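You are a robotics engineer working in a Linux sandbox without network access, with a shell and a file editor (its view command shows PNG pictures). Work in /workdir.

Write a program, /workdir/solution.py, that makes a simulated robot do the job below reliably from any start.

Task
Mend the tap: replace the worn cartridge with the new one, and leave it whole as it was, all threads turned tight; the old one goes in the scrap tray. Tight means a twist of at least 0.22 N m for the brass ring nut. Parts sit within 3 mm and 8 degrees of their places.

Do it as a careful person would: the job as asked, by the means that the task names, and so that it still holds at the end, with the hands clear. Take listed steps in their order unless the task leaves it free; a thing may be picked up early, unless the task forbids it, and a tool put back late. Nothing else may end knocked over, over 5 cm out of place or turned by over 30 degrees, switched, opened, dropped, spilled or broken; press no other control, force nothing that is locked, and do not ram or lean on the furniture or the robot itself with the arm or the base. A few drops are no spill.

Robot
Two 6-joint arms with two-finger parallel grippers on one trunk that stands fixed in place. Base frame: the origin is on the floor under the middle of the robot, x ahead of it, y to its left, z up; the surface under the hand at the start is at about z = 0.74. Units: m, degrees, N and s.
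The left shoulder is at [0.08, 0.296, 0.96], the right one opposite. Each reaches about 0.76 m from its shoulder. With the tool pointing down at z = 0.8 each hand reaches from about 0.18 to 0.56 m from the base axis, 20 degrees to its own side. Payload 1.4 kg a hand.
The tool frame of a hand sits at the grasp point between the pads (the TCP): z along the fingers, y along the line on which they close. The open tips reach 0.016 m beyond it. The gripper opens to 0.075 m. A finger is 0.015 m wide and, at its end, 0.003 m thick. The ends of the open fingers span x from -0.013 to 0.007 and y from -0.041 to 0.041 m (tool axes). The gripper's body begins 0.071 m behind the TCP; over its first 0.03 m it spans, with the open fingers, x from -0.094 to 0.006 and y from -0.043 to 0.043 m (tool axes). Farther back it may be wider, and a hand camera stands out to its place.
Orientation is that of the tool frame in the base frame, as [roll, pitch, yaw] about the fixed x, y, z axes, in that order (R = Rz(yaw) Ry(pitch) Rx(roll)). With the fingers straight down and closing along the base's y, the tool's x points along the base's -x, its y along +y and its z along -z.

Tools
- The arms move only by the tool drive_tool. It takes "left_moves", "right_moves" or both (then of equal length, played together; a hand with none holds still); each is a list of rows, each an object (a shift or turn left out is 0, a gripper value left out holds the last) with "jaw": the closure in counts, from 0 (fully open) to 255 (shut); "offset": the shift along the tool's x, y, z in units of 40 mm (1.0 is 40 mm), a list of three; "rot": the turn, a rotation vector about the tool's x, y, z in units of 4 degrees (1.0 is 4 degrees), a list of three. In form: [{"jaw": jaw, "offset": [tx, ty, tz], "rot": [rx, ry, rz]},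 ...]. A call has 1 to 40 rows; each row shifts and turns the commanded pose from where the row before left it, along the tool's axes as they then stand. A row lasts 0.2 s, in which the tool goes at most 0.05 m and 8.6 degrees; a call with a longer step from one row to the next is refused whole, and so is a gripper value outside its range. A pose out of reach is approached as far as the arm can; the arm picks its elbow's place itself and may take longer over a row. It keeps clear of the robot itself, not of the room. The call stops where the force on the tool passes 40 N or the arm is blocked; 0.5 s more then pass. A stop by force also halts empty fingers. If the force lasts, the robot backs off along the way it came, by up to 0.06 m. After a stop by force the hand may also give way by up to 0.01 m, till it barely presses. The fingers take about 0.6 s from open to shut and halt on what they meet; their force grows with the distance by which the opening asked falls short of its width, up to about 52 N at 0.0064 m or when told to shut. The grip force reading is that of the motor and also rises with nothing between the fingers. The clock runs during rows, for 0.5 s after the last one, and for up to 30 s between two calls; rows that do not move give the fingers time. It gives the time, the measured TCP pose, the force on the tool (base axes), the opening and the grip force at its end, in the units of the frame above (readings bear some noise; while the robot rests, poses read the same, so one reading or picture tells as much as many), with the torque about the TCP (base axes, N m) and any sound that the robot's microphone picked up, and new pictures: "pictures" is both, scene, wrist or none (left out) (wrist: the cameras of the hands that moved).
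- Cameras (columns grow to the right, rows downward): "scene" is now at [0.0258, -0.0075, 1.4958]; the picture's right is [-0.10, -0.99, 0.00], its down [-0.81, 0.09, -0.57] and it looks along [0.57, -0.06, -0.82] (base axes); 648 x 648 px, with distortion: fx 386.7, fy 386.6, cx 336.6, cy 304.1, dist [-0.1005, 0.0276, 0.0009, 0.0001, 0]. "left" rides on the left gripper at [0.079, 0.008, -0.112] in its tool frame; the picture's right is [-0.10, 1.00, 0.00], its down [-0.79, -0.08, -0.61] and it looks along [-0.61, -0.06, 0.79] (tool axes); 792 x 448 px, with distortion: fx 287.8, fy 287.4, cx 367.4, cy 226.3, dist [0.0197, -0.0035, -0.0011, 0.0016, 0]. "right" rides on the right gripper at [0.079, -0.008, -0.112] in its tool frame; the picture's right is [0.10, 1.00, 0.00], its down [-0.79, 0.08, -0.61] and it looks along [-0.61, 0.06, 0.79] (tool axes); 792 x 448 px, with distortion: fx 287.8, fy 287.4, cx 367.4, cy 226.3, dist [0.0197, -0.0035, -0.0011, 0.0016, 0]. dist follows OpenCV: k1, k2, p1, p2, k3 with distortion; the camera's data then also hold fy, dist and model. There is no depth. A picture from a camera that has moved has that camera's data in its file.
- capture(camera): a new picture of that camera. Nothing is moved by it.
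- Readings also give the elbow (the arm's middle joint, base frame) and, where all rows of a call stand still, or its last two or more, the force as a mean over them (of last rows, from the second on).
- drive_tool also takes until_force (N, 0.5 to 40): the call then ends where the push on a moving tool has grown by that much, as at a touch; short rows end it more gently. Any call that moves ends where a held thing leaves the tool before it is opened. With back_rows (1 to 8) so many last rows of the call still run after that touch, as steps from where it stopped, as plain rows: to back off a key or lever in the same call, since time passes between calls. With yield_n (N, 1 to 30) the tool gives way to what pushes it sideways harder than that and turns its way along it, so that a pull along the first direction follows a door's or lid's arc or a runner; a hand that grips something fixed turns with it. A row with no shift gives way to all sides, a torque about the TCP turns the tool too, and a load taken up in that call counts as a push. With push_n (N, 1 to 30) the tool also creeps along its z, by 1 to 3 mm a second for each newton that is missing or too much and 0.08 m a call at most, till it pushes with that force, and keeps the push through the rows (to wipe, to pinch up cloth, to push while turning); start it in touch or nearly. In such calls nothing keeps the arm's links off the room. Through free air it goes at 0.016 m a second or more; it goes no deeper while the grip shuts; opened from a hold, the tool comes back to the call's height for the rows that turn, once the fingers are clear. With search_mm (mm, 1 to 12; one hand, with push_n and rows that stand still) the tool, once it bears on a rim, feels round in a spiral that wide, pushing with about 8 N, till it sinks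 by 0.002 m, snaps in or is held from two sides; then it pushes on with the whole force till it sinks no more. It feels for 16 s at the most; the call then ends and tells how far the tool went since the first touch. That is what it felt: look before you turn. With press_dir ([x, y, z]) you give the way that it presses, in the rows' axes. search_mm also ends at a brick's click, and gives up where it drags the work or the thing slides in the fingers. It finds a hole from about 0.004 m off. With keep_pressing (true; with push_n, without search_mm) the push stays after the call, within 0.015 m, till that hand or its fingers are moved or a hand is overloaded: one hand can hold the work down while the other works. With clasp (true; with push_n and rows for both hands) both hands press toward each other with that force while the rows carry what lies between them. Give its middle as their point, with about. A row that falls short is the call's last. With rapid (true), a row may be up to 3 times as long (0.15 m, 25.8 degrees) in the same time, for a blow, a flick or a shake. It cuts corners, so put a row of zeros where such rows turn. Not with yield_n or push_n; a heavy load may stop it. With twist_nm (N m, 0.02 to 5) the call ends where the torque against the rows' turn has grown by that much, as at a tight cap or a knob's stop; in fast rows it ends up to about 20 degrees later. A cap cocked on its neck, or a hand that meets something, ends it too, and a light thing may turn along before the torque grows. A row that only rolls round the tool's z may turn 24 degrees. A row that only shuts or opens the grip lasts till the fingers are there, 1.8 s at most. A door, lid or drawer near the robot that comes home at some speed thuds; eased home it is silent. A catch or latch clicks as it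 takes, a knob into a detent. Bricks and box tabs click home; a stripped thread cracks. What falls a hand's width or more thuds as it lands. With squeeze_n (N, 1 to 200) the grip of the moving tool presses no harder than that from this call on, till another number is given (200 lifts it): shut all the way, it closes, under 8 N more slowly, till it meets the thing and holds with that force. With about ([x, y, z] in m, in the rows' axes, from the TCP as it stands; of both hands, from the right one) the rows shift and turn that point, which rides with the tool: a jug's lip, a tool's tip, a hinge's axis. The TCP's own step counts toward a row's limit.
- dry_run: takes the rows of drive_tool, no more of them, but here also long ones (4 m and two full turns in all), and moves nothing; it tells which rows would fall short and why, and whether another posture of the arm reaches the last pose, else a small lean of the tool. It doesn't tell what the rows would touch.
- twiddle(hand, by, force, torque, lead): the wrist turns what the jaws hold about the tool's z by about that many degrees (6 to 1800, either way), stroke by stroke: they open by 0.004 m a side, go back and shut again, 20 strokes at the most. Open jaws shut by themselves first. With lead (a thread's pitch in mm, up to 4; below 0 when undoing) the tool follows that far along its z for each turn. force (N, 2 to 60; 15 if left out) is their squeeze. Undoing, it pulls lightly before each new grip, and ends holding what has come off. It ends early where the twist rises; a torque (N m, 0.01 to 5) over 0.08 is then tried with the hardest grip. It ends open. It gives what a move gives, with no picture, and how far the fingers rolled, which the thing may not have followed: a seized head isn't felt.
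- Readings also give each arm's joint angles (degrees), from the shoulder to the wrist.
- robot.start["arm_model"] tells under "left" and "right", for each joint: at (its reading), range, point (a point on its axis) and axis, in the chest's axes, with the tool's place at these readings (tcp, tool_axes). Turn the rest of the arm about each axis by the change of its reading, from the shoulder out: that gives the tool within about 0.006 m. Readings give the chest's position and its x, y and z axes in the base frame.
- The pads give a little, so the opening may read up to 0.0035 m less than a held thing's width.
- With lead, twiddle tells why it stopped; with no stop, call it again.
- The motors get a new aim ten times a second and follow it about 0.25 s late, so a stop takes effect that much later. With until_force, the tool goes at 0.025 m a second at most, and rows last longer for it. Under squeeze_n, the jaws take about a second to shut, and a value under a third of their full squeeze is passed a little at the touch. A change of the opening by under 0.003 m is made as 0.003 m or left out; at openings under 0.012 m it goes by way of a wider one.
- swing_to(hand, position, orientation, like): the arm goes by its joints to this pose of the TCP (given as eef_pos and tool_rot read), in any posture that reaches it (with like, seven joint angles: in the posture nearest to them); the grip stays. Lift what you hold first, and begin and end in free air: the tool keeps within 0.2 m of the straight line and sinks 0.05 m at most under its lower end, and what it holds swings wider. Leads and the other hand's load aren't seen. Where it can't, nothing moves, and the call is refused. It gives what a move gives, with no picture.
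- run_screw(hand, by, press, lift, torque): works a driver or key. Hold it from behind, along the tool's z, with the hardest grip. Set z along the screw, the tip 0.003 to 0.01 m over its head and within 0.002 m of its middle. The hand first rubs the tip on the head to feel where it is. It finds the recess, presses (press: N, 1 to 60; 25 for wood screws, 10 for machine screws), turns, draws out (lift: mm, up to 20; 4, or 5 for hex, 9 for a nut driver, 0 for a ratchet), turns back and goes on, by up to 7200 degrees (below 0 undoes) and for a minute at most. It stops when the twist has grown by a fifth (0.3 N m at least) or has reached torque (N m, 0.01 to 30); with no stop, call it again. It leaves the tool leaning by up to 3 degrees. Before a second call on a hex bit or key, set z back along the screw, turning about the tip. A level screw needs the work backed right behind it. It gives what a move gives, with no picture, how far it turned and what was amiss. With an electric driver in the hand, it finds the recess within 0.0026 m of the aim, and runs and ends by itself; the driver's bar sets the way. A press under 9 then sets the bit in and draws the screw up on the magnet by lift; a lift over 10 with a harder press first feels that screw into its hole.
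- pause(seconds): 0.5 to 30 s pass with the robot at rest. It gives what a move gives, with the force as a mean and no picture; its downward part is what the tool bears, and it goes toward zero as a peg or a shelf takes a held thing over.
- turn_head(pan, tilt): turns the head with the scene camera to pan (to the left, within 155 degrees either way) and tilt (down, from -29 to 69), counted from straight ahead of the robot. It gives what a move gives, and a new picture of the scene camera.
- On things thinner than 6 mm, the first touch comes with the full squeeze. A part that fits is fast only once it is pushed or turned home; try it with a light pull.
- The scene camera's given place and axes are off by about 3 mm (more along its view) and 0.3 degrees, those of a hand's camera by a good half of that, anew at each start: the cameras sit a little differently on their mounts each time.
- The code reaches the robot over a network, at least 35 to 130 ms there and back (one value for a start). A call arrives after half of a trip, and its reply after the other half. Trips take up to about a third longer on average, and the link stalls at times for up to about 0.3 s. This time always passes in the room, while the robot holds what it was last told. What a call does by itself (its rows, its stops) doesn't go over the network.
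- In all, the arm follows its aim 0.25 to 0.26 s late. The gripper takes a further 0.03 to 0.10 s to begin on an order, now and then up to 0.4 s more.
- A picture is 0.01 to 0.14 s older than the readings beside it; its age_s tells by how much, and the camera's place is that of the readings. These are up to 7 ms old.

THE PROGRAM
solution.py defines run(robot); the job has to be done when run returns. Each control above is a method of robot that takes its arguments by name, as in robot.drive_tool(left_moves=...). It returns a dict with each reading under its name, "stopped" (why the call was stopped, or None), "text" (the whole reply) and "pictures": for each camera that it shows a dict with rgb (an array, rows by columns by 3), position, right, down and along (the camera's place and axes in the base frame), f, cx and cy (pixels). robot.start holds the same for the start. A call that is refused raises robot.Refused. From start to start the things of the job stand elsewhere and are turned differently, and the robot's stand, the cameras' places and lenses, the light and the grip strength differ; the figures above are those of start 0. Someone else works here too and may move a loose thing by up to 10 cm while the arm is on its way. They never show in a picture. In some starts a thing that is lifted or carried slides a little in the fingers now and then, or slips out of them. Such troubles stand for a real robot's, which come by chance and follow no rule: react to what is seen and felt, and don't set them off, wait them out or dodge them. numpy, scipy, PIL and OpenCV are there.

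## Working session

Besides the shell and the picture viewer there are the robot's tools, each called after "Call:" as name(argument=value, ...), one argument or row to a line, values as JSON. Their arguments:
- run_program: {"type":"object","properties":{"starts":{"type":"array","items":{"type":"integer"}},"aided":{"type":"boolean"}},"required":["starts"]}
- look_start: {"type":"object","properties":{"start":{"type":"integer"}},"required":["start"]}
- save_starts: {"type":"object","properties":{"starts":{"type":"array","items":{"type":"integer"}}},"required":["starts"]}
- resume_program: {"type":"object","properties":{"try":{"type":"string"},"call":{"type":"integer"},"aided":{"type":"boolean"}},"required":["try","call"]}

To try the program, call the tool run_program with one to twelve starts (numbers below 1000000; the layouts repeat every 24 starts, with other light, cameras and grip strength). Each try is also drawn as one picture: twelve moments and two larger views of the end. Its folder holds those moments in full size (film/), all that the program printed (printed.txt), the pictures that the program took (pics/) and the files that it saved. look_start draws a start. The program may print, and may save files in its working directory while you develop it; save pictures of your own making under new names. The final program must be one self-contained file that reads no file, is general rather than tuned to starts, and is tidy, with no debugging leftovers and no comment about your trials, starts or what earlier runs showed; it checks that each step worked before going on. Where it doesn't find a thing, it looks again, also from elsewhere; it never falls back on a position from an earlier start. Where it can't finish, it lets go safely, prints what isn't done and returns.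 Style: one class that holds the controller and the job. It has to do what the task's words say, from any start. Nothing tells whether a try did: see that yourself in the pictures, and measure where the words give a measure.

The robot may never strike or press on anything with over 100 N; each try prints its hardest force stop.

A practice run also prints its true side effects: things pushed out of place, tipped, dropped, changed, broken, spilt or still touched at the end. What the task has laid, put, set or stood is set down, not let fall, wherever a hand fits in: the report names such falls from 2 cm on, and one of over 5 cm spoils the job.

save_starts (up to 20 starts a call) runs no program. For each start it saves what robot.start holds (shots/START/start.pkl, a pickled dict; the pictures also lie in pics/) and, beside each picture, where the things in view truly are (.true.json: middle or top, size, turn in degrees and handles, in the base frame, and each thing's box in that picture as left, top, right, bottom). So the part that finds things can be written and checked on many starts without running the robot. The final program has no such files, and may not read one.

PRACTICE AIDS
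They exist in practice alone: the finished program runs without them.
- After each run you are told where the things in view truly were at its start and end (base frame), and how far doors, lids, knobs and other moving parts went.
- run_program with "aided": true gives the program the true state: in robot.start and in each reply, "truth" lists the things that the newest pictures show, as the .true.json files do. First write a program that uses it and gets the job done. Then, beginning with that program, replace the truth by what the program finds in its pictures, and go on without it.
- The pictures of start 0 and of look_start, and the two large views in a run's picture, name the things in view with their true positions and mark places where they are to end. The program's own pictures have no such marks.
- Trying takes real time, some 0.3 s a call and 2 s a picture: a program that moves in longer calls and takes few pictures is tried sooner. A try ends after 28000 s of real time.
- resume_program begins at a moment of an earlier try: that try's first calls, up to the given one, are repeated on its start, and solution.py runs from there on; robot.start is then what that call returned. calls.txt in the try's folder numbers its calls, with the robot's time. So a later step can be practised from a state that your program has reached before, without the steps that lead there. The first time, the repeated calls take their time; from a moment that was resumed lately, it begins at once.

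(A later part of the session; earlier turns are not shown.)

```bash
cd /workdir; cat src/d_control.py
```

```text
# ---------------------------------------------------------------- the robot and its job
# What is estimated of each arm: joint offsets, their drifting part, a shift of the whole arm,
# and the camera's error on its mount (shift, turn).
OFFSETS, DRIFT, SHIFT, MOUNT = slice(0, 6), slice(6, 12), slice(12, 15), slice(15, 21)
ERROR_SPREAD = np.r_[0.8, 0.8, 0.8, 4.5, 1.5, 3.5, 0.1, 0.15, 0.2, 0.3, 0.3, 0.3,
                     [20 * MM] * 3, [1.5 * MM] * 3, [0.4] * 3]
HOME = np.array([95.0, 0.0, 85.0, 85.0, 0.0, 0.0])      # swung out to the arm's own side
HEADINGS = np.arange(-180, 180, 10.0)[:, None]          # grips are chosen on this grid
TILTS = np.arange(-15, 51, 5.0)
HOVER = 75 * MM                                         # above a grip: for looking and carrying
WORKSPACE = np.array([0.1, 0, TABLE]), 0.75             # middle and radius of what the hands reach
CELL = 5 * MM                                           # of the map of the table
IMPOSSIBLE = 10.0                                       # the cost of a grip that can't be made
OFFERS = [(0, 0, 0), (0, 0, 0), (1.5, 0, 4), (-1.5, 0, -4), (0, 2, 0), (0, -2, 0),
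          (3, 0, 8), (-3, 0, -8)]                       # mm ahead, mm aside and twist of each try at a fit
PATIENCE = 6                                            # setbacks in one step before giving up
LIGHT_SQUEEZE, FULL_SQUEEZE = 5, 200                    # N; the light one lets a part swivel in the pads
TIGHT = 0.45                                            # N m as read, which includes the wrist's friction


class TapMender:
    """Drives the two arms by what their cameras see, and mends the tap.

    A step that did not work raises RuntimeError and is tried again from the state it left.
    """

    def __init__(self, robot):
        self.robot = robot
        self.arms = [self.new_arm("left", 1), self.new_arm("right", -1)]
        self.main = None
        self.tap, self.tray = tap_model(), tray_model()
        self.lever, self.dome, self.nut = lever_model(), dome_model(), nut_model()
        self.worn = cartridge_model("worn cartridge", "brown", keyed=False)
        self.new = cartridge_model("new cartridge", "blue", keyed=True)
        self.parts = [self.lever, self.dome, self.nut, self.worn, self.new]
        self.platform = thing("robot's platform", [], 0, 0, [(0, 120, 430, 0, 130)])
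        self.platform.p = np.array([0.047, 0, TABLE])
        self.clutter = None
        self.spots = np.zeros((0, 3))
        self.nut_undone = 0.0
        self.key_missed = []
        self.shunned = 0

    # ------------------------------------------------------------ an arm's state

    def new_arm(self, name, side):
        start = self.robot.start
        arm = Record(name=name, side=side, base=np.array(start["chest position"]) + [0.06, 0.3 * side, 0],
                     errors=np.zeros(len(ERROR_SPREAD)), doubt=np.diag(ERROR_SPREAD ** 2),
                     q=None, part=None, hold=None, taken=None, calibrated=False, heard="")
        self.read(arm, start)
        arm.aim = arm.motor
        p, R = forward(arm.base, arm.motor)
        place, axes = camera_of(start["pictures"][name])
        arm.mount = R.T @ (place - p), R.T @ axes
        return arm

    def read(self, arm, reply):
        R = Rotation.from_euler("xyz", reply[f"{arm.name}_tool_rot"], degrees=True).as_matrix()
        self.track(arm, np.array(reply[f"{arm.name}_eef_pos"]), R)
        arm.opening = reply[f"{arm.name}_width"]
        arm.wrench = np.r_[reply[f"{arm.name}_ft_force"], reply[f"{arm.name}_wrist_torque"]]
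        arm.stopped = reply["stopped"]
        arm.heard += "".join(line for line in reply["text"].splitlines() if line.startswith("heard"))

    @staticmethod
    def track(arm, p, R):
        """Take in the pose that the motors read; what was learnt of the drift fades as they move."""
        arm.motor = inverse(arm.base, p, R)
        before = arm.motor if arm.q is None else arm.q
        arm.q = np.clip(before, arm.motor - BACKLASH, arm.motor + BACKLASH)
        kept = np.ones(len(arm.errors))
        kept[DRIFT] = np.exp(-0.02 - length(arm.q - before) / 60)
        arm.errors = arm.errors * kept
        arm.doubt = arm.doubt * np.outer(kept, kept) + np.diag((1 - kept ** 2) * ERROR_SPREAD ** 2)

    @staticmethod
    def tool(arm, q=None, errors=None):
        """Where the tool truly is, as far as the arm's errors are known."""
        q = arm.q if q is None else q
        errors = arm.errors if errors is None else errors
        return forward(arm.base + errors[SHIFT], q + errors[OFFSETS] + errors[DRIFT])

    @staticmethod
    def joints(arm, p, R):
        return inverse(arm.base + arm.errors[SHIFT], p, R) - arm.errors[OFFSETS] - arm.errors[DRIFT]

    def reach(self, arm, p, R):
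        """Joints for a pose; where it is out of reach, the tool leans outward as little as will do."""
        leans = np.arange(0, 40, 0.25)[:, None] * unit(np.cross(p - arm.base, UP))
        options = self.joints(arm, p, to_matrix(leans) @ R)
        return np.clip(options[np.argmax(np.minimum(slack(options), 0))], JOINT_LOW, JOINT_HIGH)

    def camera(self, arm, errors=None):
        errors = arm.errors if errors is None else errors
        p, R = self.tool(arm, errors=errors)
        place, axes = nudged(*arm.mount, errors[MOUNT])
        return p + R @ place, R @ axes

    def held_pose(self, arm):
        p, R = self.tool(arm)
        return p + R @ arm.hold[0], R @ arm.hold[1]

    @staticmethod
    def jacobian(arm):
        """The tool's shift (m) and turn (rad) per radian of each joint."""
        p, R = forward(arm.base, arm.motor)
        columns = [difference(*forward(arm.base, arm.motor + 0.01 * e), p, R) / 0.01 for e in np.eye(6)]
        return np.transpose(columns) * np.repeat([np.degrees(1), 1], 3)[:, None]

    # ------------------------------------------------------------ moving

    def send(self, arm, aims, opening=None, rest=0, **options):
        """Set the fingers, if an opening is given, then lead the arm's aim through these joints."""
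        rows = [] if opening is None else [{"jaw": int(round(255 * (1 - min(opening / OPEN, 1))))}]
        for aim in aims:
            step = difference(*forward(arm.base, aim), *forward(arm.base, arm.aim))
            count = int(max(length(step[:3]) / 0.047, length(step[3:]) / 8.3)) + 1
            p, R = forward(arm.base, np.linspace(arm.aim, aim, count + 1))
            rows += [{"offset": (R[i].T @ (p[i + 1] - p[i]) / 0.04).tolist(),
                      "rot": (to_vector(R[i].T @ R[i + 1]) / 4).tolist()} for i in range(count)]
            arm.aim = aim
        rows += [{}] * rest
        for first in range(0, len(rows), 40):
            self.read(arm, self.robot.drive_tool(**{f"{arm.name}_moves": rows[first:first + 40]}, **options))
            if arm.stopped:
                arm.aim = arm.motor
                break
        if arm.part and arm.opening < arm.part.width - 8 * MM:
            self.lose(arm)

    def follow(self, arm, path, free=True, load=0.0, **options):
        """Run through joint positions, one a row, aiming ahead of each by the joints' friction.

        After a move in free air the lead is known to equal the friction, which corrects the
        account that is kept of the aim.
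        """
        start, lead, aims = arm.q, arm.aim - arm.q, []
        spring = self.spring(arm, load)
        if load:
            lead = np.clip(lead - spring, -FRICTION, FRICTION)
        for before, q in zip([start, *path], path):
            way = np.sign(q - before)
            grown = way * np.minimum(way * (lead + 4 * (q - before)), FRICTION)
            lead = np.where(way * lead < FRICTION, np.where(way == 0, lead, grown), lead)
            aims.append(q + lead + spring)
        self.send(arm, aims, **options)
        if free and not arm.stopped:
            way = np.sign(arm.q - start)
            last = np.sign(path[-1] - [start, *path][len(path) // 2])
            sliding = (abs(arm.q - start) > 0.35) & (last == way) & (way * lead > 0.99 * FRICTION)
            lead = arm.aim - arm.q
            arm.aim = arm.q + np.clip(lead - 0.6 * sliding * (lead - way * FRICTION), -1.15 * FRICTION, 1.15 * FRICTION)

    def paced(self, arm, path, stride, turn):
        """A fine joint path resampled into rows of at most this length and turn, eased at both ends."""
        p, R = forward(arm.base, path)
        cost = np.maximum(length(np.diff(p, axis=0)) / stride, length(to_vector(R[1:] @ R[:-1].transpose(0, 2, 1))) / turn)
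        run = np.r_[0, np.cumsum(cost + 1e-9)]
        u = np.linspace(0, 1, int(np.ceil(1.15 * run[-1])) + 1)[1:]
        at = run[-1] * (u - 0.15 * np.sin(2 * np.pi * u) / (2 * np.pi))
        return np.stack([np.interp(at, run, joint) for joint in path.T], -1)

    def glide(self, arm, p, R, stride=0.02, **options):
        """Move the tool along a straight line."""
        p0, R0 = self.tool(arm)
        step = difference(p, R, p0, R0)
        count = int(max(length(step[:3]) / 0.01, length(step[3:]) / 4)) + 1
        path = [arm.q] + [self.reach(arm, *nudged(p0, R0, u * step)) for u in np.arange(1, count + 1) / count]
        self.follow(arm, self.paced(arm, np.array(path), stride, 6), **options)

    def settle(self, arm, p, R, tolerance=1 * MM, tries=5):
        """Bring the tool to a pose and creep up on it; tells whether it got there."""
        for _ in range(tries):
            error = difference(*self.tool(arm), *self.tool(arm, self.reach(arm, p, R)))
            if length(error * [1, 1, 0.5, 0, 0, 0]) < tolerance and length(error[3:]) < tolerance / MM:
                return True
            self.glide(arm, p, R)
        return False

    def travel(self, arm, goal, opening=None):
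        """Go to joint positions through free air, arching no higher than what is in the way calls for."""
        u = np.linspace(0, 1, 41)[:, None]
        direct = arm.q + (goal - arm.q) * (3 * u ** 2 - 2 * u ** 3)
        arches = np.array([0, 2, 4, 6, 8, 11, 15, 22, 30])
        paths = direct - arches[:, None, None] * np.sin(np.pi * u) * np.eye(6)[1]
        p, R = self.tool(arm, paths)
        room = self.clearance(self.hand_points(arm, arm.opening), p, R)
        from_ends = np.minimum(*(room[0, end] + 0.2 * length(p[0] - p[0, end]) for end in (0, -1)))
        wanted = np.minimum(from_ends + 0.02 * np.sin(np.pi * u[:, 0]), 0.03 if arm.part else 0.045)
        path = paths[np.argmin(np.maximum(wanted - room, 0).max(1) + 2e-4 * arches)]
        self.follow(arm, self.paced(arm, path, 0.04, 7.8), opening=opening, rest=1)
        if arm.stopped:
            raise RuntimeError(f"the {arm.name} arm was stopped on its way")

    def rise(self, arm, height):
        """Lift the tool straight up to a height above the table."""
        p, R = self.tool(arm)
        if p[Z] < TABLE + height:
            self.glide(arm, np.r_[p[:2], TABLE + height], R)

    def go_home(self, arm):
        home = HOME * [arm.side, 1, 1, 1, 1, 1]
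        if length(arm.q - home) > 5:
            self.travel(arm, home)

    def spring(self, arm, newtons):
        """By how much the joints' aim has to lead for the tool to bear down (or pull up) with a force.

        A pull is aimed straight up, so that the hand doesn't jump sideways as the part comes free.
        """
        J = self.jacobian(arm)[:3]
        force = np.linalg.solve(J / STIFFNESS @ J.T, UP) if newtons < 0 else UP
        return -np.degrees(J.T @ force / STIFFNESS) * newtons / force[Z]

    def push(self, arm, newtons):
        aim = np.clip(arm.motor + self.spring(arm, newtons), JOINT_LOW - 1, JOINT_HIGH + 1)
        self.send(arm, np.linspace(arm.aim, aim, 3)[1:], rest=1)

    def relax(self, arm):
        self.send(arm, [arm.q + np.clip(arm.aim - arm.q, -FRICTION / 2, FRICTION / 2)])

    def sink(self, arm, p, R, step=3 * MM):
        """Lower the tool in steps to a pose beneath it; tells whether it got there unhindered."""
        stalls = 0
        while stalls < 3:
            height = self.tool(arm)[0][Z]
            if height < p[Z] + 1 * MM:
                return True
            self.follow(arm, [self.reach(arm, np.r_[p[:2], height - step], R)], free=False)
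            stalled = height - self.tool(arm)[0][Z] < 0.3 * step
            stalls = stalls + 1 + (arm.wrench[Z] > 5.5) if stalled else 0
        return False

    # ------------------------------------------------------------ room to move in

    def things(self):
        return [item for item in (self.tap, self.tray, self.platform, *self.parts)
                if item.p is not None and item.where != "hand"]

    def distance(self, points, spare=None):
        """How far points are from the nearest thing, counting the room beneath it as taken.

        Things that stand at the spared place don't count.
        """
        room = np.full(points.shape[:-1], 1.0)
        if self.clutter:
            x, y, z = np.moveaxis(points - self.clutter.corner, -1, 0)
            cell = tuple(np.clip(np.rint([x / CELL, y / CELL]), 0, len(self.clutter.top) - 1).astype(int))
            room = np.maximum(self.clutter.aside[cell] - CELL, z - self.clutter.top[cell])
        for item in self.things():
            x, y, z = np.moveaxis((points - item.p) @ spin(Z, item.yaw), -1, 0)
            if item is self.tap:
                along = np.clip(x, *SPOUT[[0, -1], X])
                over = np.maximum(z - np.interp(along, SPOUT[:-1, X], SPOUT[:-1, Z]), 0)
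                room = np.minimum(room, np.sqrt((x - along) ** 2 + y ** 2 + over ** 2) - SPOUT_RADIUS)
            if spare is None or length((item.p - spare)[:2]) > 0.01:
                for middle, half_length, half_width, radius, top in item.bulk:
                    aside = np.hypot(np.maximum(abs(x - middle) - half_length, 0), np.maximum(abs(y) - half_width, 0))
                    room = np.minimum(room, np.maximum(aside - radius, z - top))
        return room

    def clearance(self, points, p, R, spare=None):
        """For each tool pose, how near these points of the hand come to a thing or the table."""
        world = np.asarray(p)[..., None, :] + points @ np.swapaxes(R, -1, -2)
        return np.minimum(self.distance(world, spare), world[..., Z] - TABLE + 0.015).min(-1)

    @staticmethod
    def hand_points(arm, opening):
        points = [*hand_solids(opening), WRIST]
        if arm.part:
            points += [arm.hold[0] + box @ arm.hold[1].T for box in boxes(arm.part)]
        return np.concatenate(points)

    @staticmethod
    def gape(part):
        """The opening with which the fingers come to a part and leave it."""
        return min(part.width + 24 * MM, OPEN)

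    def pose_costs(self, arm, part, p, R, spare, lift=0.03):
        """How awkward it is to take or leave a part with the tool at each of these poses, and to lift from there."""
        low, high = self.joints(arm, p, R), self.joints(arm, p + lift * UP, R)
        margin = np.minimum(slack(low), slack(high))
        bend = np.minimum(low, high)[..., 2]
        room = self.clearance(self.hand_points(arm, self.gape(part)), p, R, spare)
        return (0.02 * abs(tilt_of(R) - 5) + 0.002 * abs(low[..., 5]) + 0.03 * np.maximum(30 - bend, 0)
                + 0.1 * np.maximum(6 - margin, 0) + 100 * np.maximum(0.02 - room, 0)
                + IMPOSSIBLE * ((margin < 0) | (room < 3 * MM)))

    def grip_costs(self, arm, part, foot, lift=0.03, spare=None):
        """The cost of holding a part at a place, for every heading and tilt."""
        R = pointing(HEADINGS, TILTS)
        return self.pose_costs(arm, part, grip_place(part, foot, R), R, foot if spare is None else spare, lift)

    def pick_costs(self, arm, part):
        """The same for a part where it is."""
        askew = abs(wrap(2 * (HEADINGS - part.yaw))) / 2
        return self.grip_costs(arm, part, part.p) + IMPOSSIBLE * (askew > part.askew)

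    @staticmethod
    def cheapest(costs):
        i, j = np.unravel_index(np.argmin(costs), costs.shape)
        return HEADINGS[i, 0], TILTS[j]
```

```bash
cd /workdir; cat src/e_look.py src/z_dbg.py
```

```text
    # ------------------------------------------------------------ looking

    def snap(self, arm):
        """A view from the arm's camera, without the hand itself."""
        picture = self.robot.capture(camera=arm.name)["pictures"][arm.name]
        place, axes = camera_of(picture)
        R = axes @ arm.mount[1].T
        self.track(arm, place - R @ arm.mount[0], R)
        view = make_view(picture, *self.camera(arm))
        p, R = self.tool(arm)
        for points in hand_solids(arm.opening):
            blank(view, p + points @ R.T)
        return view

    def sway(self, arm, p):
        """How a thing at p seems to move in the arm's pictures, per unit of each of the arm's errors."""
        place, axes = self.camera(arm)
        columns = []
        for step in np.diag(ERROR_SPREAD * 1e-3):
            there, turned = self.camera(arm, arm.errors + step)
            back = axes @ turned.T
            columns.append(difference(place + back @ (p - there), back, p, np.eye(3)) / step.sum())
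        return np.transpose(columns)

    def learn(self, arm, view, sway, spread, result):
        """Kalman update of the arm's errors from a fit whose prior covariance was spread."""
        gain = arm.doubt @ sway.T @ np.linalg.inv(spread)
        arm.errors = arm.errors + gain @ result.x
        arm.doubt = arm.doubt - gain @ (spread - result.doubt) @ gain.T
        view.p, view.R = self.camera(arm)

    def sight_tap(self, arm, view):
        """Correct what is known of the arm by the tap's plate, which never moves; tells if it showed."""
        tap = self.tap
        p, R = tap.p, spin(Z, tap.yaw)
        doubt = arm.doubt
        for _ in range(1 if arm.calibrated else 2):
            arm.doubt, sway = doubt, self.sway(arm, p)
            spread = sway @ doubt @ sway.T + model_error(view, tap, p)
            pixels = 3 * np.sqrt(spread[X, X] + spread[Y, Y]) * view.focal[0] / length(p - view.p)
            yaws = [0] if arm.calibrated else np.arange(-12, 13, 4)
            start = difference(*match(view, tap.shape, p, R, yaws, pixels + 6), p, R)
            result = fit(view, tap.shape, p, R, spread, start, reaches_for(pixels / 2))
            hits, share = (20, 0.3) if arm.calibrated else (35, 0.5)
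            if result.hits < hits or result.share < share or result.x @ np.linalg.solve(spread, result.x) > 60:
                return False
            self.learn(arm, view, sway, spread, result)
        arm.calibrated = True
        return True

    def blank_spout(self, view, margin):
        for stretch in tubes(self.tap.p + SPOUT @ spin(Z, self.tap.yaw).T, SPOUT_RADIUS):
            blank(view, stretch, margin)

    def fit_thing(self, view, item, p, yaws, arm, least_share):
        """Fit a thing that stands about a place, turned by about one of these yaws, to a view."""
        free = np.diag([0.02, 0.02, 0, 0, 0, 10]) ** 2
        size = item.radius * view.focal[0] / length(p - view.p)
        p, R = match(view, item.shape, p, np.eye(3), yaws, 0.6 * size + 2)
        sway = self.sway(arm, p) if arm else None
        spread = free + model_error(view, item, p) + (sway @ arm.doubt @ sway.T if arm else 1e-8 * np.eye(6))
        result = fit(view, item.shape, p, R, spread, reaches=reaches_for(size / 6))
        key = find_key(view, p + result.x[:3]) if item.keyed else None
        if key is not None:
            R = spin(Z, key)
            result = fit(view, item.shape, p, R, spread, np.r_[result.x[:3], 0, 0, 0], (3, 2, 2))
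        p, R = nudged(p, R, free @ np.linalg.solve(spread, result.x))
        found = result.share > least_share and result.hits >= size / 3 + 5
        if arm and item.once_lost and item.name == self.lever.name:
            found *= 1 if shows_dot(view, p) == item.dotted else 0.3
        return Record(score=found * result.share ** 2 * np.sqrt(result.hits), p=p, lesson=(sway, spread, result),
                      yaw=None if item.keyed and key is None else bearing(R[:, X]))

    def sight_thing(self, view, item, near, radius, arm=None, doubted=()):
        """Find a thing, and note its pose; tells if it showed.

        It is looked for within a radius of a place or, with no radius, about its noted pose.
        It may be on the plate or in the tray and, once it has been lost, in any of its stances.
        Finds at the doubted places don't count.
        """
        if arm:
            self.blank_spout(view, margin=2)
        item.once_lost |= item.where == "lost"
        bases = [base for base in (self.tap, self.tray) if base is not item and base.p is not None]
        fits = []
        for stance in item.stances if item.once_lost and radius else [{}]:
            model = Record(**{**vars(item), **stance})
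            places = [near, *patches(view, model, near, radius, bases)] if radius else [near]
            yaws = np.arange(0, model.period or 1, 10) if radius else [item.yaw]
            fits += [(self.fit_thing(view, model, p, yaws, arm, 0.55 if arm and radius else 0.35), stance) for p in places]
        fits = [(found, stance) for found, stance in fits
                if found.score and all(length(found.p - p) > 0.04 for p in doubted)]
        if not fits:
            return False
        best, stance = max(fits, key=lambda entry: entry[0].score)
        vars(item).update(stance, p=best.p)
        if best.yaw is None:
            self.guess_key(view)
        else:
            item.yaw = best.yaw
        if arm:
            self.learn(arm, view, *best.lesson)
        return True

    def guess_key(self, view):
        """Where the new cartridge's key doesn't show, it must point away from the views that missed it."""
        self.key_missed = self.key_missed[-2:] + [bearing(view.p - self.new.p)]
        if abs(wrap(self.new.yaw - self.key_missed[-1])) < 60:
            self.new.yaw = HEADINGS[np.argmax(abs(wrap(HEADINGS - self.key_missed)).min(1)), 0]

    def sight_held(self, arm, view):
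        """Measure how the held part sits in the fingers, starting from how it was taken; tells if it showed."""
        part = arm.part
        place, axes = self.tool(arm)
        p, R = place + axes @ arm.taken[0], axes @ arm.taken[1]
        frame = np.kron(np.eye(2), axes)
        spread = frame @ np.diag([3 * MM, 1 * MM, 3 * MM, 0.3, 0.7, 3.0]) ** 2 @ frame.T
        start = difference(*self.held_pose(arm), p, R)
        results = [fit(view, part.shape, p, R, spread, start - np.r_[slid * UP, 0, 0, 0], reaches_for(8))
                   for slid in (0, 7 * MM)]
        result = results[int(results[1].share > results[0].share + 0.1)]
        found = result.share > 0.35 and result.hits >= 15
        if found:
            p, R = nudged(p, R, result.x)
            arm.hold = axes.T @ (p - place), axes.T @ R
        p, R = self.held_pose(arm)
        if part.keyed:
            key = find_key(view, p, R)
            found = found and key is not None and abs(wrap(key)) < 15
        for box in boxes(part):
            blank(view, p + box @ R.T)
        return found

    def height_over_seat(self, part, least_share=0.2):
        """How far a part on the tap stands above its seat; infinite if it doesn't show there."""
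        view = self.snap(self.main)
        self.sight_tap(self.main, view)
        if part is self.new or part is self.worn:
            view.floor = TABLE + part.rim
        p, yaw = self.seat(part)
        spread = np.diag([0.3 * MM, 0.3 * MM, 20 * MM, 0.2, 0.2, 4]) ** 2
        results = [fit(view, part.shape, p, spin(Z, yaw), spread, np.r_[height * UP, 0, 0, 0], reaches_for(8))
                   for height in np.arange(0, part.rim - part.seat + 3 * MM, 5 * MM)]
        results = [result for result in results if result.share > least_share and result.x[Z] > -8 * MM]
        return max(results, key=lambda result: result.share).x[Z] if results else np.inf

    def look(self, arm):
        """Take a picture near the tap; tells if the held part showed or, with an empty hand, the plate."""
        view = self.snap(arm)
        held = arm.part and self.sight_held(arm, view)
        plate = self.sight_tap(arm, view)
        return held if arm.part else plate

    def go_to_see(self, arm, target, distance, turn=0.0):
        """Bring a place into the clear part of the arm's picture, the hand turned so far on the wrist."""
        distances = distance + np.arange(0, 0.21, 0.04)[:, None, None]
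        R = pointing(HEADINGS, TILTS)
        p = target - apply(R, arm.mount[0] + distances[..., None] * (spin(Y, -19) @ UP))
        q = self.joints(arm, p, R)
        room = self.clearance(self.hand_points(arm, OPEN), p, R)
        costs = (5 * distances + 0.02 * abs(TILTS) + 0.02 * abs(wrap(HEADINGS - q[..., 0] - turn))
                 + IMPOSSIBLE * ((slack(q) < 1) | (room < 0.045)))
        if costs.min() > IMPOSSIBLE:
            return False
        self.travel(arm, q[np.unravel_index(np.argmin(costs), costs.shape)])
        return True

    def calibrate(self, arm, views):
        """Learn the arm's errors from so many views of the tap's plate."""
        for turn in (0, -55, 55, -25, 25):
            if views and self.go_to_see(arm, self.tap.p, 0.32, turn):
                views -= self.sight_tap(arm, self.snap(arm))
        return views == 0

    # ------------------------------------------------------------ the survey

    def scene_views(self):
        """Views of the head camera with the arms out of the way, from one head pose after another."""
        self.withdraw()
        pan = self.robot.start["head pan, tilt"][0]
        for turn, tilt in ((0, 54), (-35, 50), (35, 50), (-70, 45), (70, 45), (0, 68), (0, 35)):
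            reply = self.robot.turn_head(pan=float(np.clip(pan + turn, -150, 150)), tilt=tilt)
            yield make_view(reply["pictures"]["scene"])

    def sight_spout(self, view):
        """The plate looks alike from both ends; the spout, a bar with table beside it, tells its front."""
        lines = np.linspace(*SPOUT[:2], 20)[8:] + np.array([(0, 0, 0), (0, 0.03, 0), (0, -0.03, 0)])[:, None]
        shown = []
        for turn in (0, 180):
            bare = sample(tone(view, "table"), project(view, self.tap.p + lines @ spin(Z, self.tap.yaw + turn).T))
            shown.append(np.mean((1 - bare[0]) * bare[1:].max(0)))
        self.tap.yaw += 180 * np.argmax(shown)
        return max(shown) > min(shown) + 0.3

    def survey(self):
        """Find the tap, the tray and the new cartridge, and map the table.

        What the head doesn't see may be hidden by the tap, and is left for the hand to find.
        """
        missing = [self.tap, self.tray, self.new]
        mapped = None
        for view in self.scene_views():
            for item in list(missing):
                found = self.sight_thing(view, item, *WORKSPACE)
                if found and (item is not self.tap or self.sight_spout(view)):
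                    missing = [other for other in missing if other is not item]
                    mapped = view if item is self.tap else mapped
            if not missing:
                break
        if mapped is None:
            raise RuntimeError("the tap is nowhere to be seen")
        for item in missing:
            item.p, item.where = self.tap.p, "lost"
        for part in (self.lever, self.dome, self.nut, self.worn):
            self.note_seated(part)
        self.tap.shape.append(solid(tubes(SPOUT, SPOUT_RADIUS + 2 * MM)[0] / MM, layer=2))
        self.map_table(mapped)
        self.main = min(self.arms, key=lambda arm: length((self.tap.p - arm.base)[:2]))

    def map_table(self, view):
        """Note the free spots on the table, and as clutter whatever else stands on it."""
        grid = table_grid(self.tap.p, 0.8, CELL)
        pixels = project(view, grid)
        bare = ndimage.binary_closing(sample(tone(view, "table"), pixels) > 0.5, iterations=2)
        labels, _ = ndimage.label(bare)
        bare = labels == np.argmax(np.bincount(labels[bare]))
        self.spots = grid[::3, ::3][ndimage.distance_transform_edt(bare)[::3, ::3] * CELL > 0.05]
        self.blank_spout(view, margin=8)
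        for item in self.things():
            for box in boxes(item):
                blank(view, item.p + box @ spin(Z, item.yaw).T, margin=6)
        for arm in self.arms:
            for link in arm_solids(arm.base, arm.motor):
                blank(view, link)
        edge = cv2.convexHull(np.argwhere(bare)[:, ::-1].astype(np.int32))
        top = ndimage.binary_erosion(cv2.fillConvexPoly(np.zeros(bare.shape, np.uint8), edge, 1), iterations=3)
        labels, count = ndimage.label(ndimage.binary_opening(top & ~bare & (sample(view.open, pixels) > 0)))
        if count:
            # A thing can be no taller than the stretch of table that it hides allows.
            near, far, _, _ = ndimage.extrema(length((grid - view.p)[..., :2]), labels, np.arange(count + 1))
            heights = 1.3 * (view.p[Z] - TABLE) * (1 - near / far)
            aside, nearest = ndimage.distance_transform_edt(labels == 0, CELL, return_indices=True)
            self.clutter = Record(corner=grid[0, 0], aside=aside, top=heights[labels[tuple(nearest)]])


# ======== development wrapper ========
import pickle, time, traceback, os, builtins, copy
np.set_printoptions(precision=1, suppress=True, linewidth=220)
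_log = open('log.txt', 'w')
def log(*a):
    s=' '.join(map(str,a))
    import re
    s=re.sub(r' +',' ',s).replace('[ ','[').replace(' ]',']')
    _log.write('  '*D.depth+s+'\n'); _log.flush()
D = Record(depth=0, calls=0, t=0, truth=[], pics=0, looks=[], job=None, fits=[], moves=[])
DROP=0
DROP_PARTS=''
import random
random.seed(os.urandom(8))
def inject(k):
    for arm in D.job.arms:
        rows=k.get(arm.name+'_moves')
        if not rows: continue
        if not arm.part or arm.part.where!='hand': D.fuse=None if not any(a.part for a in D.job.arms) else getattr(D,'fuse',None); continue
        if getattr(D,'fuse',None) is None:
            D.dropped=getattr(D,'dropped',{})
            ok=(not DROP_PARTS or arm.part.name in DROP_PARTS) and arm.part.name not in D.dropped and random.random()<DROP
            D.fuse=random.randrange(2,36) if ok else 1e9
        if D.fuse>=len(rows) or len(k)>1 or any('jaw' in r for r in rows): D.fuse-=len(rows); continue
        i=max(D.fuse,0); D.fuse=1e9
        rows[i]=dict(rows[i],jaw=int(255*(1-(arm.opening+0.003)/0.075)))
        del rows[min(i+3,36):]
        rows+=[{},{},{'jaw':255},{}]
        D.dropped[arm.part.name]=1; D.injected=True
        log('INJECT',arm.part.name,i,len(rows),(D.job.held_pose(arm)[0]-D.job.tap.p)*1e3); builtins.print('inject',arm.part.name)
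class Proxy:
    def __init__(s, r): s.r=r; s.start=r.start
    def __getattr__(s, n):
        f=getattr(s.r,n)
        if not callable(f) or isinstance(f,type): return f
        def g(**k):
            if n=='drive_tool' and DROP and D.job: inject(k)
            o=f(**k)
            if getattr(D,'injected',0): D.injected=False; o['stopped']='injected'
            pass; D.calls+=1; D.t=o.get('time_s',D.t)
            if o.get('pictures'): D.truth=o.get('truth',[]); D.pics+=1
            ex=[l for l in o['text'].split('\n') if l and not l.startswith(('time_s','left_','right_','chest','head','taken')) and 'stops so far' not in l and 'joints allow' not in l]
            if ex: log('!!',D.calls,[e[:150] for e in ex])
            if 'left the tool' in o['text']: log('SLIP',D.calls,[o[k] for k in ('left_eef_pos','right_eef_pos')])
            return o
        return g
TN={'lever':'tap lever','dome':'chrome dome','ring nut':'brass ring nut','worn cartridge':'worn cartridge','new cartridge':'new cartridge','scrap tray':'scrap tray','tap':'chrome dome'}
def truth(item):
    L=[t for t in D.truth if t['name']==TN.get(item.name) and 'centre' in t]
    if not L: return None
    t=L[0]; p=np.array(t['centre']); yaw=t['yaw']; p[2]=t['foot_top_z'][0]
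    if item.name=='lever': p=p-spin(Z,yaw)@[0.0325,0,0]
    if 'cartridge' in item.name: yaw-=90; p=p-spin(Z,yaw)@[0.001,0,0]
    if item.name=='tap': p[2]=TABLE
    return p,yaw,t.get('tilt')
def cmp(item,p,R):
    t=truth(item)
    if t is None: return ''
    off=getattr(D,'off',np.zeros(3))
    return f'ERR {(p-off-t[0])*1e3} yaw {wrap(bearing(R[:,0])-t[1]) if item.period else 0:.1f} tilt {np.degrees(np.arccos(min(R[2,2],1))):.1f}/{t[2]}'
def state(job,arm):
    p,R=job.tool(arm); o=job.tap.p if job.tap.p is not None else 0
    lead=np.degrees(job.jacobian(arm).T@-arm.wrench/STIFFNESS)
    return f'#{D.calls} t{D.t} {arm.name[0]} p{(p-o)*1e3} h{job.heading(arm):.0f} tl{-np.degrees(np.arcsin(R[2,0])):.1f},{np.degrees(np.arcsin(R[2,1])):.1f} w{arm.opening*1e3:.1f} F{arm.wrench[:3]} Tz{arm.wrench[5]:.2f} lead{arm.aim-arm.motor}'
def nm(a): return a.name if isinstance(a,Record) and hasattr(a,'name') else (f'{a:.3g}' if isinstance(a,float) else '' if isinstance(a,(np.ndarray,Record)) or callable(a) or isinstance(a,list) else str(a))
_fit=fit
def fit(*a,**k):
    r=_fit(*a,**k); D.fits.append(r); return r
def hook(name,enter):
    f=getattr(TapMender,name)
    def g(self,*a,**k):
        head=name+'('+','.join(x for x in map(nm,a) if x)+')'
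        if name in ('take_off','scrap','put_on','recover') and D.depth==0:
            pickle.dump(({k:v for k,v in self.__dict__.items() if k!='robot' and not callable(v)},getattr(D,'off',0)),open(f'state_{D.calls}.pkl','wb'))
        if enter: log('>',head,f'#{D.calls} t{D.t}'); D.depth+=1
        arm=next((x for x in a if isinstance(x,Record) and hasattr(x,'aim')),self.main)
        if name.startswith('sight_') and name!='sight_spout':
            D.fits=[]; item=a[1] if name=='sight_thing' else None
            if name=='sight_thing' and (len(a)<5 or a[4] is None): arm=None
            D.looks.append(dict(kind=name,pic=D.pics,arm=copy.deepcopy(arm),item=copy.deepcopy(item),tap=copy.deepcopy(self.tap),truth=D.truth,args=a[2:4] if item else None,off=getattr(D,'off',0)))
        try: r=f(self,*a,**k)
        finally:
            if enter: D.depth-=1
        fs=[(x.hits,round(float(x.share),2)) for x in D.fits]
        if name=='sight_tap': log(head,'pic',D.pics,r,fs,'x',D.fits[-1].x*[1e3,1e3,1e3,1,1,1],'p',(self.tool(arm)[0]-self.tap.p)*1e3, *(['off',arm.errors[OFFSETS],'t',arm.errors[SHIFT]*1e3,'m',arm.errors[MOUNT]*[1e3,1e3,1e3,1,1,1]] if D.pics%10==0 or D.pics<6 else []))
        elif name=='sight_thing':
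            it=a[1]
            if it.name=='tap' and r and truth(it): D.off=it.p-truth(it)[0]
            log(head,'pic',D.pics,r,fs,*([(it.p-self.tap.p)*1e3,f'{it.yaw:.0f}'+(' LYING%d'%[s.get('lying') is it.lying for s in it.stances].index(True) if it.lying else ''),cmp(it,it.p,spin(Z,it.yaw))] if r else []))
        elif name=='sight_held':
            D.held=arm if r else None
            log(head,'pic',D.pics,r,fs,'hold',arm.hold[0]*1e3,'x',D.fits[-1].x*[1e3,1e3,1e3,1,1,1],cmp(arm.part,*self.held_pose(arm)))
        elif name=='look':
            if arm.part: log(' held at',(self.held_pose(arm)[0]-self.tap.p)*1e3,cmp(arm.part,*self.held_pose(arm)))
        elif not enter: log(head,'' if r is None else f'{r*1e3:.1f} {fs}' if name=='height_over_seat' else r,state(self,arm))
        return r
    setattr(TapMender,name,g)
for n in ('take_off','scrap','put_on','pick','park','offer','align','set_down','find','calibrate','recover','press_on_top','retrieve','stand_up'): hook(n,True)
for n in ('travel','settle','sink','push','grasp','release','wind','rise','sight_tap','sight_thing','sight_held','look','is_bare','tighten','wiggle','height_over_seat'): hook(n,False)
_send=TapMender.send
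def send(self,arm,aims,*a,**k):
    q0=arm.motor; n=len(aims)
    try: _send(self,arm,aims,*a,**k)
    finally: D.moves.append((D.calls,arm.name,q0,arm.motor,arm.aim,arm.wrench,n,bool(arm.stopped),arm.part.name if arm.part else None))
TapMender.send=send
_follow=TapMender.follow
def follow(self,arm,path,*a,**k):
    if 'opening' in k and arm.part: log(' carry zmax %.0f'%((self.tool(arm,np.array(path))[0][:,2].max()-TABLE)*1e3), 'room %.0f'%(1e3*self.clearance(self.hand_points(arm,arm.opening),*self.tool(arm,np.array(path))).min()))
    _follow(self,arm,path,*a,**k)
    if k.get('free') is False and D.depth and arm.part and arm.part.lying: log(' follow',state(self,arm))
TapMender.follow=follow
def print(*a):
    log('PRINT',*a); builtins.print(f'#{D.calls}',*a)
RESUME=None
STEPS=99
def run(robot):
    if RESUME:
        job=TapMender.__new__(TapMender); job.__dict__,D.off=pickle.load(open(RESUME[0],'rb')); job.robot=Proxy(robot); D.calls=int(RESUME[0].split('_')[-1][:-4])
        job.robot.start=dict(pickle.load(open('/workdir/shots/%d/start.pkl'%RESUME[2],'rb')))
        fresh=TapMender(job.robot)
        for k,v in fresh.__dict__.items(): job.__dict__.setdefault(k,v)
        for a,b in zip([job.tap,job.tray,*job.parts],[fresh.tap,fresh.tray,*fresh.parts]): a.__dict__.update({k:v for k,v in b.__dict__.items() if k not in ('p','yaw','where')})
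        job.tap.shape.append(solid(tubes(SPOUT, SPOUT_RADIUS + 2 * MM)[0] / MM, layer=2))
        steps=job.steps; job.steps=lambda: steps()[2+RESUME[1]:][:STEPS]
        D.job=job
        if len(RESUME)>3: job.attempt('recovering',job.recover)
    else: job=TapMender(Proxy(robot))
    D.job=job
    try: job.mend()
    except Exception: log(traceback.format_exc()); print('FAILED',traceback.format_exc()[-300:])
    pickle.dump((D.looks,D.moves),open('looks.pkl','wb'))
```

```bash
cd /workdir; cat src/c_vision.py
```

```text
# ---------------------------------------------------------------- pictures
# Colours are told apart by log(R/G) and log(B/G), counted from those of the table top.

TONES = {
    "table": lambda red, blue: np.hypot(red, blue) < 0.12,
    "grey": lambda red, blue: np.hypot(red - 0.18, (blue - 0.22) / 1.45) < 0.125,
    "pale": lambda red, blue: (red > 0.08) & (blue - red < 0.55),
    "plate": lambda red, blue: (abs(red - 0.24) < 0.14) & (abs(blue + 0.16) < 0.25),
    "brown": lambda red, blue: np.hypot(red - 0.45, blue + 0.22) < 0.24,
    "brass": lambda red, blue: (blue < -0.35) & (abs(red - 0.45) < 0.35),
    "blue": lambda red, blue: blue - red > 0.55,
    "red": lambda red, blue: red > 0.8,
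    "hot": lambda red, blue: red - blue > 0.42,
}
PROBE = 2.5         # pixels from an edge at which the tones on its two sides are read
SPACING = 5.0       # pixels between the points of an outline


def make_view(picture, p=None, R=None):
    """A picture prepared for measuring, seen from the given camera pose or its own."""
    if p is None:
        p, R = camera_of(picture)
    rgb = picture["rgb"].astype(np.float32)
    soft = np.log(cv2.GaussianBlur(rgb, (0, 0), 0.8) + 4)
    red, blue = soft[..., 0] - soft[..., 1], soft[..., 2] - soft[..., 1]
    green = np.where(soft[..., 1] > np.log(40), -np.maximum(red, blue), -1)
    table = green >= 0.6 * max(np.percentile(green, 93), 0) if green.max() > 0 else green == green.max()
    return Record(p=p, R=R, rgb=rgb, red=red - np.median(red[table]), blue=blue - np.median(blue[table]),
                  focal=np.array([picture["f"], picture.get("fy", picture["f"])]),
                  centre=np.array([picture["cx"], picture["cy"]]), dist=picture.get("dist", [0] * 5),
                  open=np.ones(rgb.shape[:2], np.uint8), floor=0.0, tones={})


def camera_of(picture):
    axes = np.array([picture["right"], picture["down"], picture["along"]], float).T
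    return np.array(picture["position"], float), Rotation.from_matrix(axes).as_matrix()


def tone(view, name):
    """Where a tone shows (or, with "not", any other), as a map of ones and zeros."""
    if name not in view.tones:
        found = TONES[name.split()[-1]](view.red, view.blue)
        view.tones[name] = ((found != name.startswith("not")) * view.open).astype(np.float32)
    return view.tones[name]


def flatten(view, points):
    local = (points - view.p) @ view.R
    return local[..., :2] / np.maximum(local[..., 2:], 0.01)


def project(view, points):
    x, y = np.moveaxis(np.clip(flatten(view, points), -2.5, 2.5), -1, 0)
    k1, k2, p1, p2, k3 = view.dist
    r2 = np.minimum(x * x + y * y, 3.0)
    gain = 1 + r2 * (k1 + r2 * (k2 + r2 * k3))
    bent = [x * gain + 2 * p1 * x * y + p2 * (r2 + 2 * x * x), y * gain + p1 * (r2 + 2 * y * y) + 2 * p2 * x * y]
    return np.stack(bent, -1) * view.focal + view.centre


def sample(image, pixels):
    """Image values at sub-pixel places; zero outside the picture."""
    rows = np.asarray(pixels, np.float32).reshape(len(pixels), -1, 2)
    return cv2.remap(image, rows, None, cv2.INTER_LINEAR).reshape(np.shape(pixels)[:-1] + image.shape[2:])


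def blank(view, points, margin=3):
    """Leave out the part of a view that a convex thing covers."""
    hull = cv2.convexHull(np.rint(project(view, points)).astype(np.int32))
    cv2.fillConvexPoly(view.open, hull, 0)
    cv2.polylines(view.open, [hull], True, 0, 2 * margin)
    view.tones.clear()


def outline(view, shape, p, R):
    """For each solid of a shape at a pose: the visible points of its outline and their normals."""
    hulls = []
    for body in shape:
        points = p + body.points @ R.T
        if body.faces is None or unit((view.p - p)[:2]) @ (R @ body.faces)[:2] > 0.1:
            flat = flatten(view, points).astype(np.float32)
            order = cv2.convexHull(flat, returnPoints=False)[:, 0]
            hulls.append((body, points[order], flat[order]))
    pieces = []
    for body, corners, flat in hulls:
        if body.tone is None or len(corners) < 3:
            continue
        ring = np.r_[corners, corners[:1]]
        run = np.r_[0, np.cumsum(length(np.diff(np.r_[flat, flat[:1]], axis=0)))] * view.focal[0]
        count = int(np.clip(run[-1] / SPACING, 12, 120))
        at = (np.arange(count) + 0.5) * run[-1] / count
        points, ahead, behind = (np.stack([np.interp(at + d, run, c) for c in ring.T], -1) for d in (0, 1, -1))
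        pixels = project(view, points)
        normals = unit(project(view, ahead) - project(view, behind))[:, ::-1] * [1, -1]
        seen = (sample(view.open, pixels) > 0) & (points[:, Z] > view.floor)
        for other, _, cover in hulls:
            if other is not body and other.layer >= body.layer:
                sides = unit(np.roll(cover, -1, 0) - cover)[:, ::-1] * [1, -1]
                outside = (flatten(view, points) @ sides.T - (cover * sides).sum(1)).max(1)
                seen &= outside * view.focal[0] > 1
        if seen.any():
            skirt = np.maximum(((project(view, points - body.skirt * UP) - pixels) * normals).sum(1), 0)
            pieces.append(Record(body=body, points=points[seen], pixels=pixels[seen], normals=normals[seen],
                                 skirt=skirt[seen]))
    return pieces


def agreement(view, piece, pixels, probe=PROBE):
    """How well the tones on both sides of an outline's points fit, were they at these pixels."""
    inside = pixels - probe * piece.normals[:, None]
    outside = pixels + (probe + piece.skirt)[:, None, None] * piece.normals[:, None]
    return sample(tone(view, piece.body.tone), inside) * sample(tone(view, piece.body.around), outside)


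def find_edges(view, piece, reach):
    """For an outline's points: how far out along the normal the edge lies, and whether there is one."""
    steps = np.arange(-reach - 1.5, reach + 1.6, 0.5)
    line = piece.pixels[:, None] + steps[:, None] * piece.normals[:, None]
    along = piece.normals[:, None, ::-1] * [1, -1]
    profile = sum(sample(view.rgb, line + k * along) for k in (-1, 0, 1)) / 3
    slope = ndimage.convolve1d(length(profile[:, 2:] - profile[:, :-2]), [0.25, 0.5, 0.25], axis=1)
    steps, line = steps[2:-2], line[:, 2:-2]
    before, here, after = slope[:, :-2], slope[:, 1:-1], slope[:, 2:]
    peaks = (here >= before) & (here >= after) & (here > 2.5) & (agreement(view, piece, line) > 0.5)
    best = np.argmax(peaks * np.sqrt(here) * np.exp(-0.5 * (steps / reach) ** 2), axis=1)
    before, here, after, found = (a[np.arange(len(best)), best] for a in (before, here, after, peaks))
    return steps[best] + 0.25 * (before - after) / np.minimum(before - 2 * here + after, -1e-6), found


def fit(view, shape, p, R, spread, start=np.zeros(6), reaches=(6, 4, 3, 2)):
    """Fit a shape's outline to a view, given the covariance of its pose about (p, R).

    Returns the change of pose, its covariance, the number of points that lie on an edge and
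    their share of all visible ones.
    """
    x, doubt, hits, prior = start, spread, np.zeros(1), np.linalg.inv(spread)
    for reach in reaches:
        origin, axes = nudged(p, R, x)
        pieces = outline(view, shape, origin, axes)
        if not pieces:
            break
        points, pixels, normals = (np.concatenate([getattr(piece, key) for piece in pieces])
                                   for key in ("points", "pixels", "normals"))
        offsets, found = map(np.concatenate, zip(*(find_edges(view, piece, reach) for piece in pieces)))
        pull = np.stack([((project(view, points + 1e-5 * e) - pixels) * normals).sum(1) / 1e-5
                         for e in np.eye(3)], -1)
        slopes = np.c_[pull, np.radians(np.cross(points - origin, pull))]
        step = np.zeros(6)
        for tolerance in (reach, reach / 2, reach / 3):
            weights = found / (1 + ((offsets - slopes @ step) / tolerance) ** 2) / (0.4 * reach) ** 2
            doubt = np.linalg.inv(prior + slopes.T @ (slopes * weights[:, None]))
            step = doubt @ (slopes.T @ (offsets * weights) - prior @ x)
        x, hits = x + step, found & (abs(offsets - slopes @ step) < 1.2)
    return Record(x=x, doubt=doubt, hits=int(hits.sum()), share=hits.mean())


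def match(view, shape, p, R, yaws, reach):
    """The pose near (p, R), turned by one of these yaws and shifted by up to so many pixels, that suits best."""
    step = max(1.5, reach / 15)
    span = np.arange(-reach, reach + 0.1, step)
    slopes = (project(view, p + 1e-4 * np.eye(3)[:2]) - project(view, p)) / 1e-4
    shifts = np.stack(np.meshgrid(span, span), -1).reshape(-1, 2) @ np.linalg.pinv(slopes) @ np.eye(3)[:2]
    best, pose = -np.inf, (p, R)
    for yaw in yaws:
        axes = spin(Z, yaw) @ R
        pieces = outline(view, shape, p, axes)
        if pieces:
            scores = sum((agreement(view, piece, project(view, piece.points[:, None] + shifts), max(PROBE, step))
                          - 0.3).sum(0) for piece in pieces)
            scores += ndimage.uniform_filter(scores.reshape(len(span), -1), 3, mode="nearest").ravel()
            if scores.max() > best:
                best, pose = scores.max(), (p + shifts[scores.argmax()], axes)
    return pose


def find_key(view, p, R=np.eye(3)):
    """The bearing, in the axes R, of the pale key on the blue cartridge at p; None if it doesn't show."""
    bearings = bearing((view.p - p) @ R) + np.arange(-60, 61, 2)
    side = apply(spin(Z, bearings)[:, None], block((17.5,), (0,), range(13, 26, 3)) * MM)
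    pale, blue = (sample(tone(view, name), project(view, p + side @ R.T)).mean(1) for name in ("pale", "blue"))
    apart = abs(bearings[:, None] - bearings)
    key, flanks = apart < 13, (apart > 19) & (apart < 41)
    scores = (key @ pale / key.sum(1)) * (flanks @ blue / flanks.sum(1))
    return bearings[scores > scores.max() - 0.03].mean() if scores.max() > 0.35 else None


def table_grid(centre, radius, step):
    span = np.arange(-radius, radius + step / 2, step)
    return np.stack(np.broadcast_arrays(centre[X] + span[:, None], centre[Y] + span, TABLE), -1)


def shows_dot(view, p):
    """Whether the red dot shows on the hub of the lever at p."""
    return sample(tone(view, "hot"), project(view, table_grid(p, 11 * MM, MM) + (p[Z] - TABLE + 25 * MM) * UP)).max() > 0.5


def patches(view, item, near, radius, bases=(), count=4):
    """Places near a point, on the table or on these bases, where a patch of a thing's tone and size shows."""
    grid = table_grid(near, radius + 3 * item.radius, item.radius / 6)
    for base in bases:
        grid[covers(base, grid), Z] = TABLE + base.floor
    shown = sample(tone(view, item.shape[0].tone), project(view, grid + item.waist * UP))
    strength = cv2.GaussianBlur(shown, (0, 0), 3.5) - cv2.GaussianBlur(shown, (0, 0), 9)
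    peaks = (strength == ndimage.maximum_filter(strength, 9)) & (strength > 0.05)
    peaks &= length((grid - near)[..., :2]) < radius + item.radius
    return grid[peaks][np.argsort(-strength[peaks])[:count]]


def reaches_for(pixels):
    """Narrowing search widths for edges that may lie so many pixels off at first."""
    return np.geomspace(np.clip(pixels, 3, 14), 2, 4 if pixels < 8 else 6)


def model_error(view, item, p):
    """Covariance of the pose error that a slightly wrong size or outline of a model causes."""
    waist = item.waist * UP
    small = item.radius < 0.04
    columns = [np.r_[(p + waist - view.p) * (0.01 if small else 0.002), 0, 0, 0]]
    columns += [np.r_[np.radians(np.cross(waist, axis)), axis] * (2.0 if small else 0.1) for axis in np.eye(3)[:2]]
    return np.transpose(columns) @ columns
```

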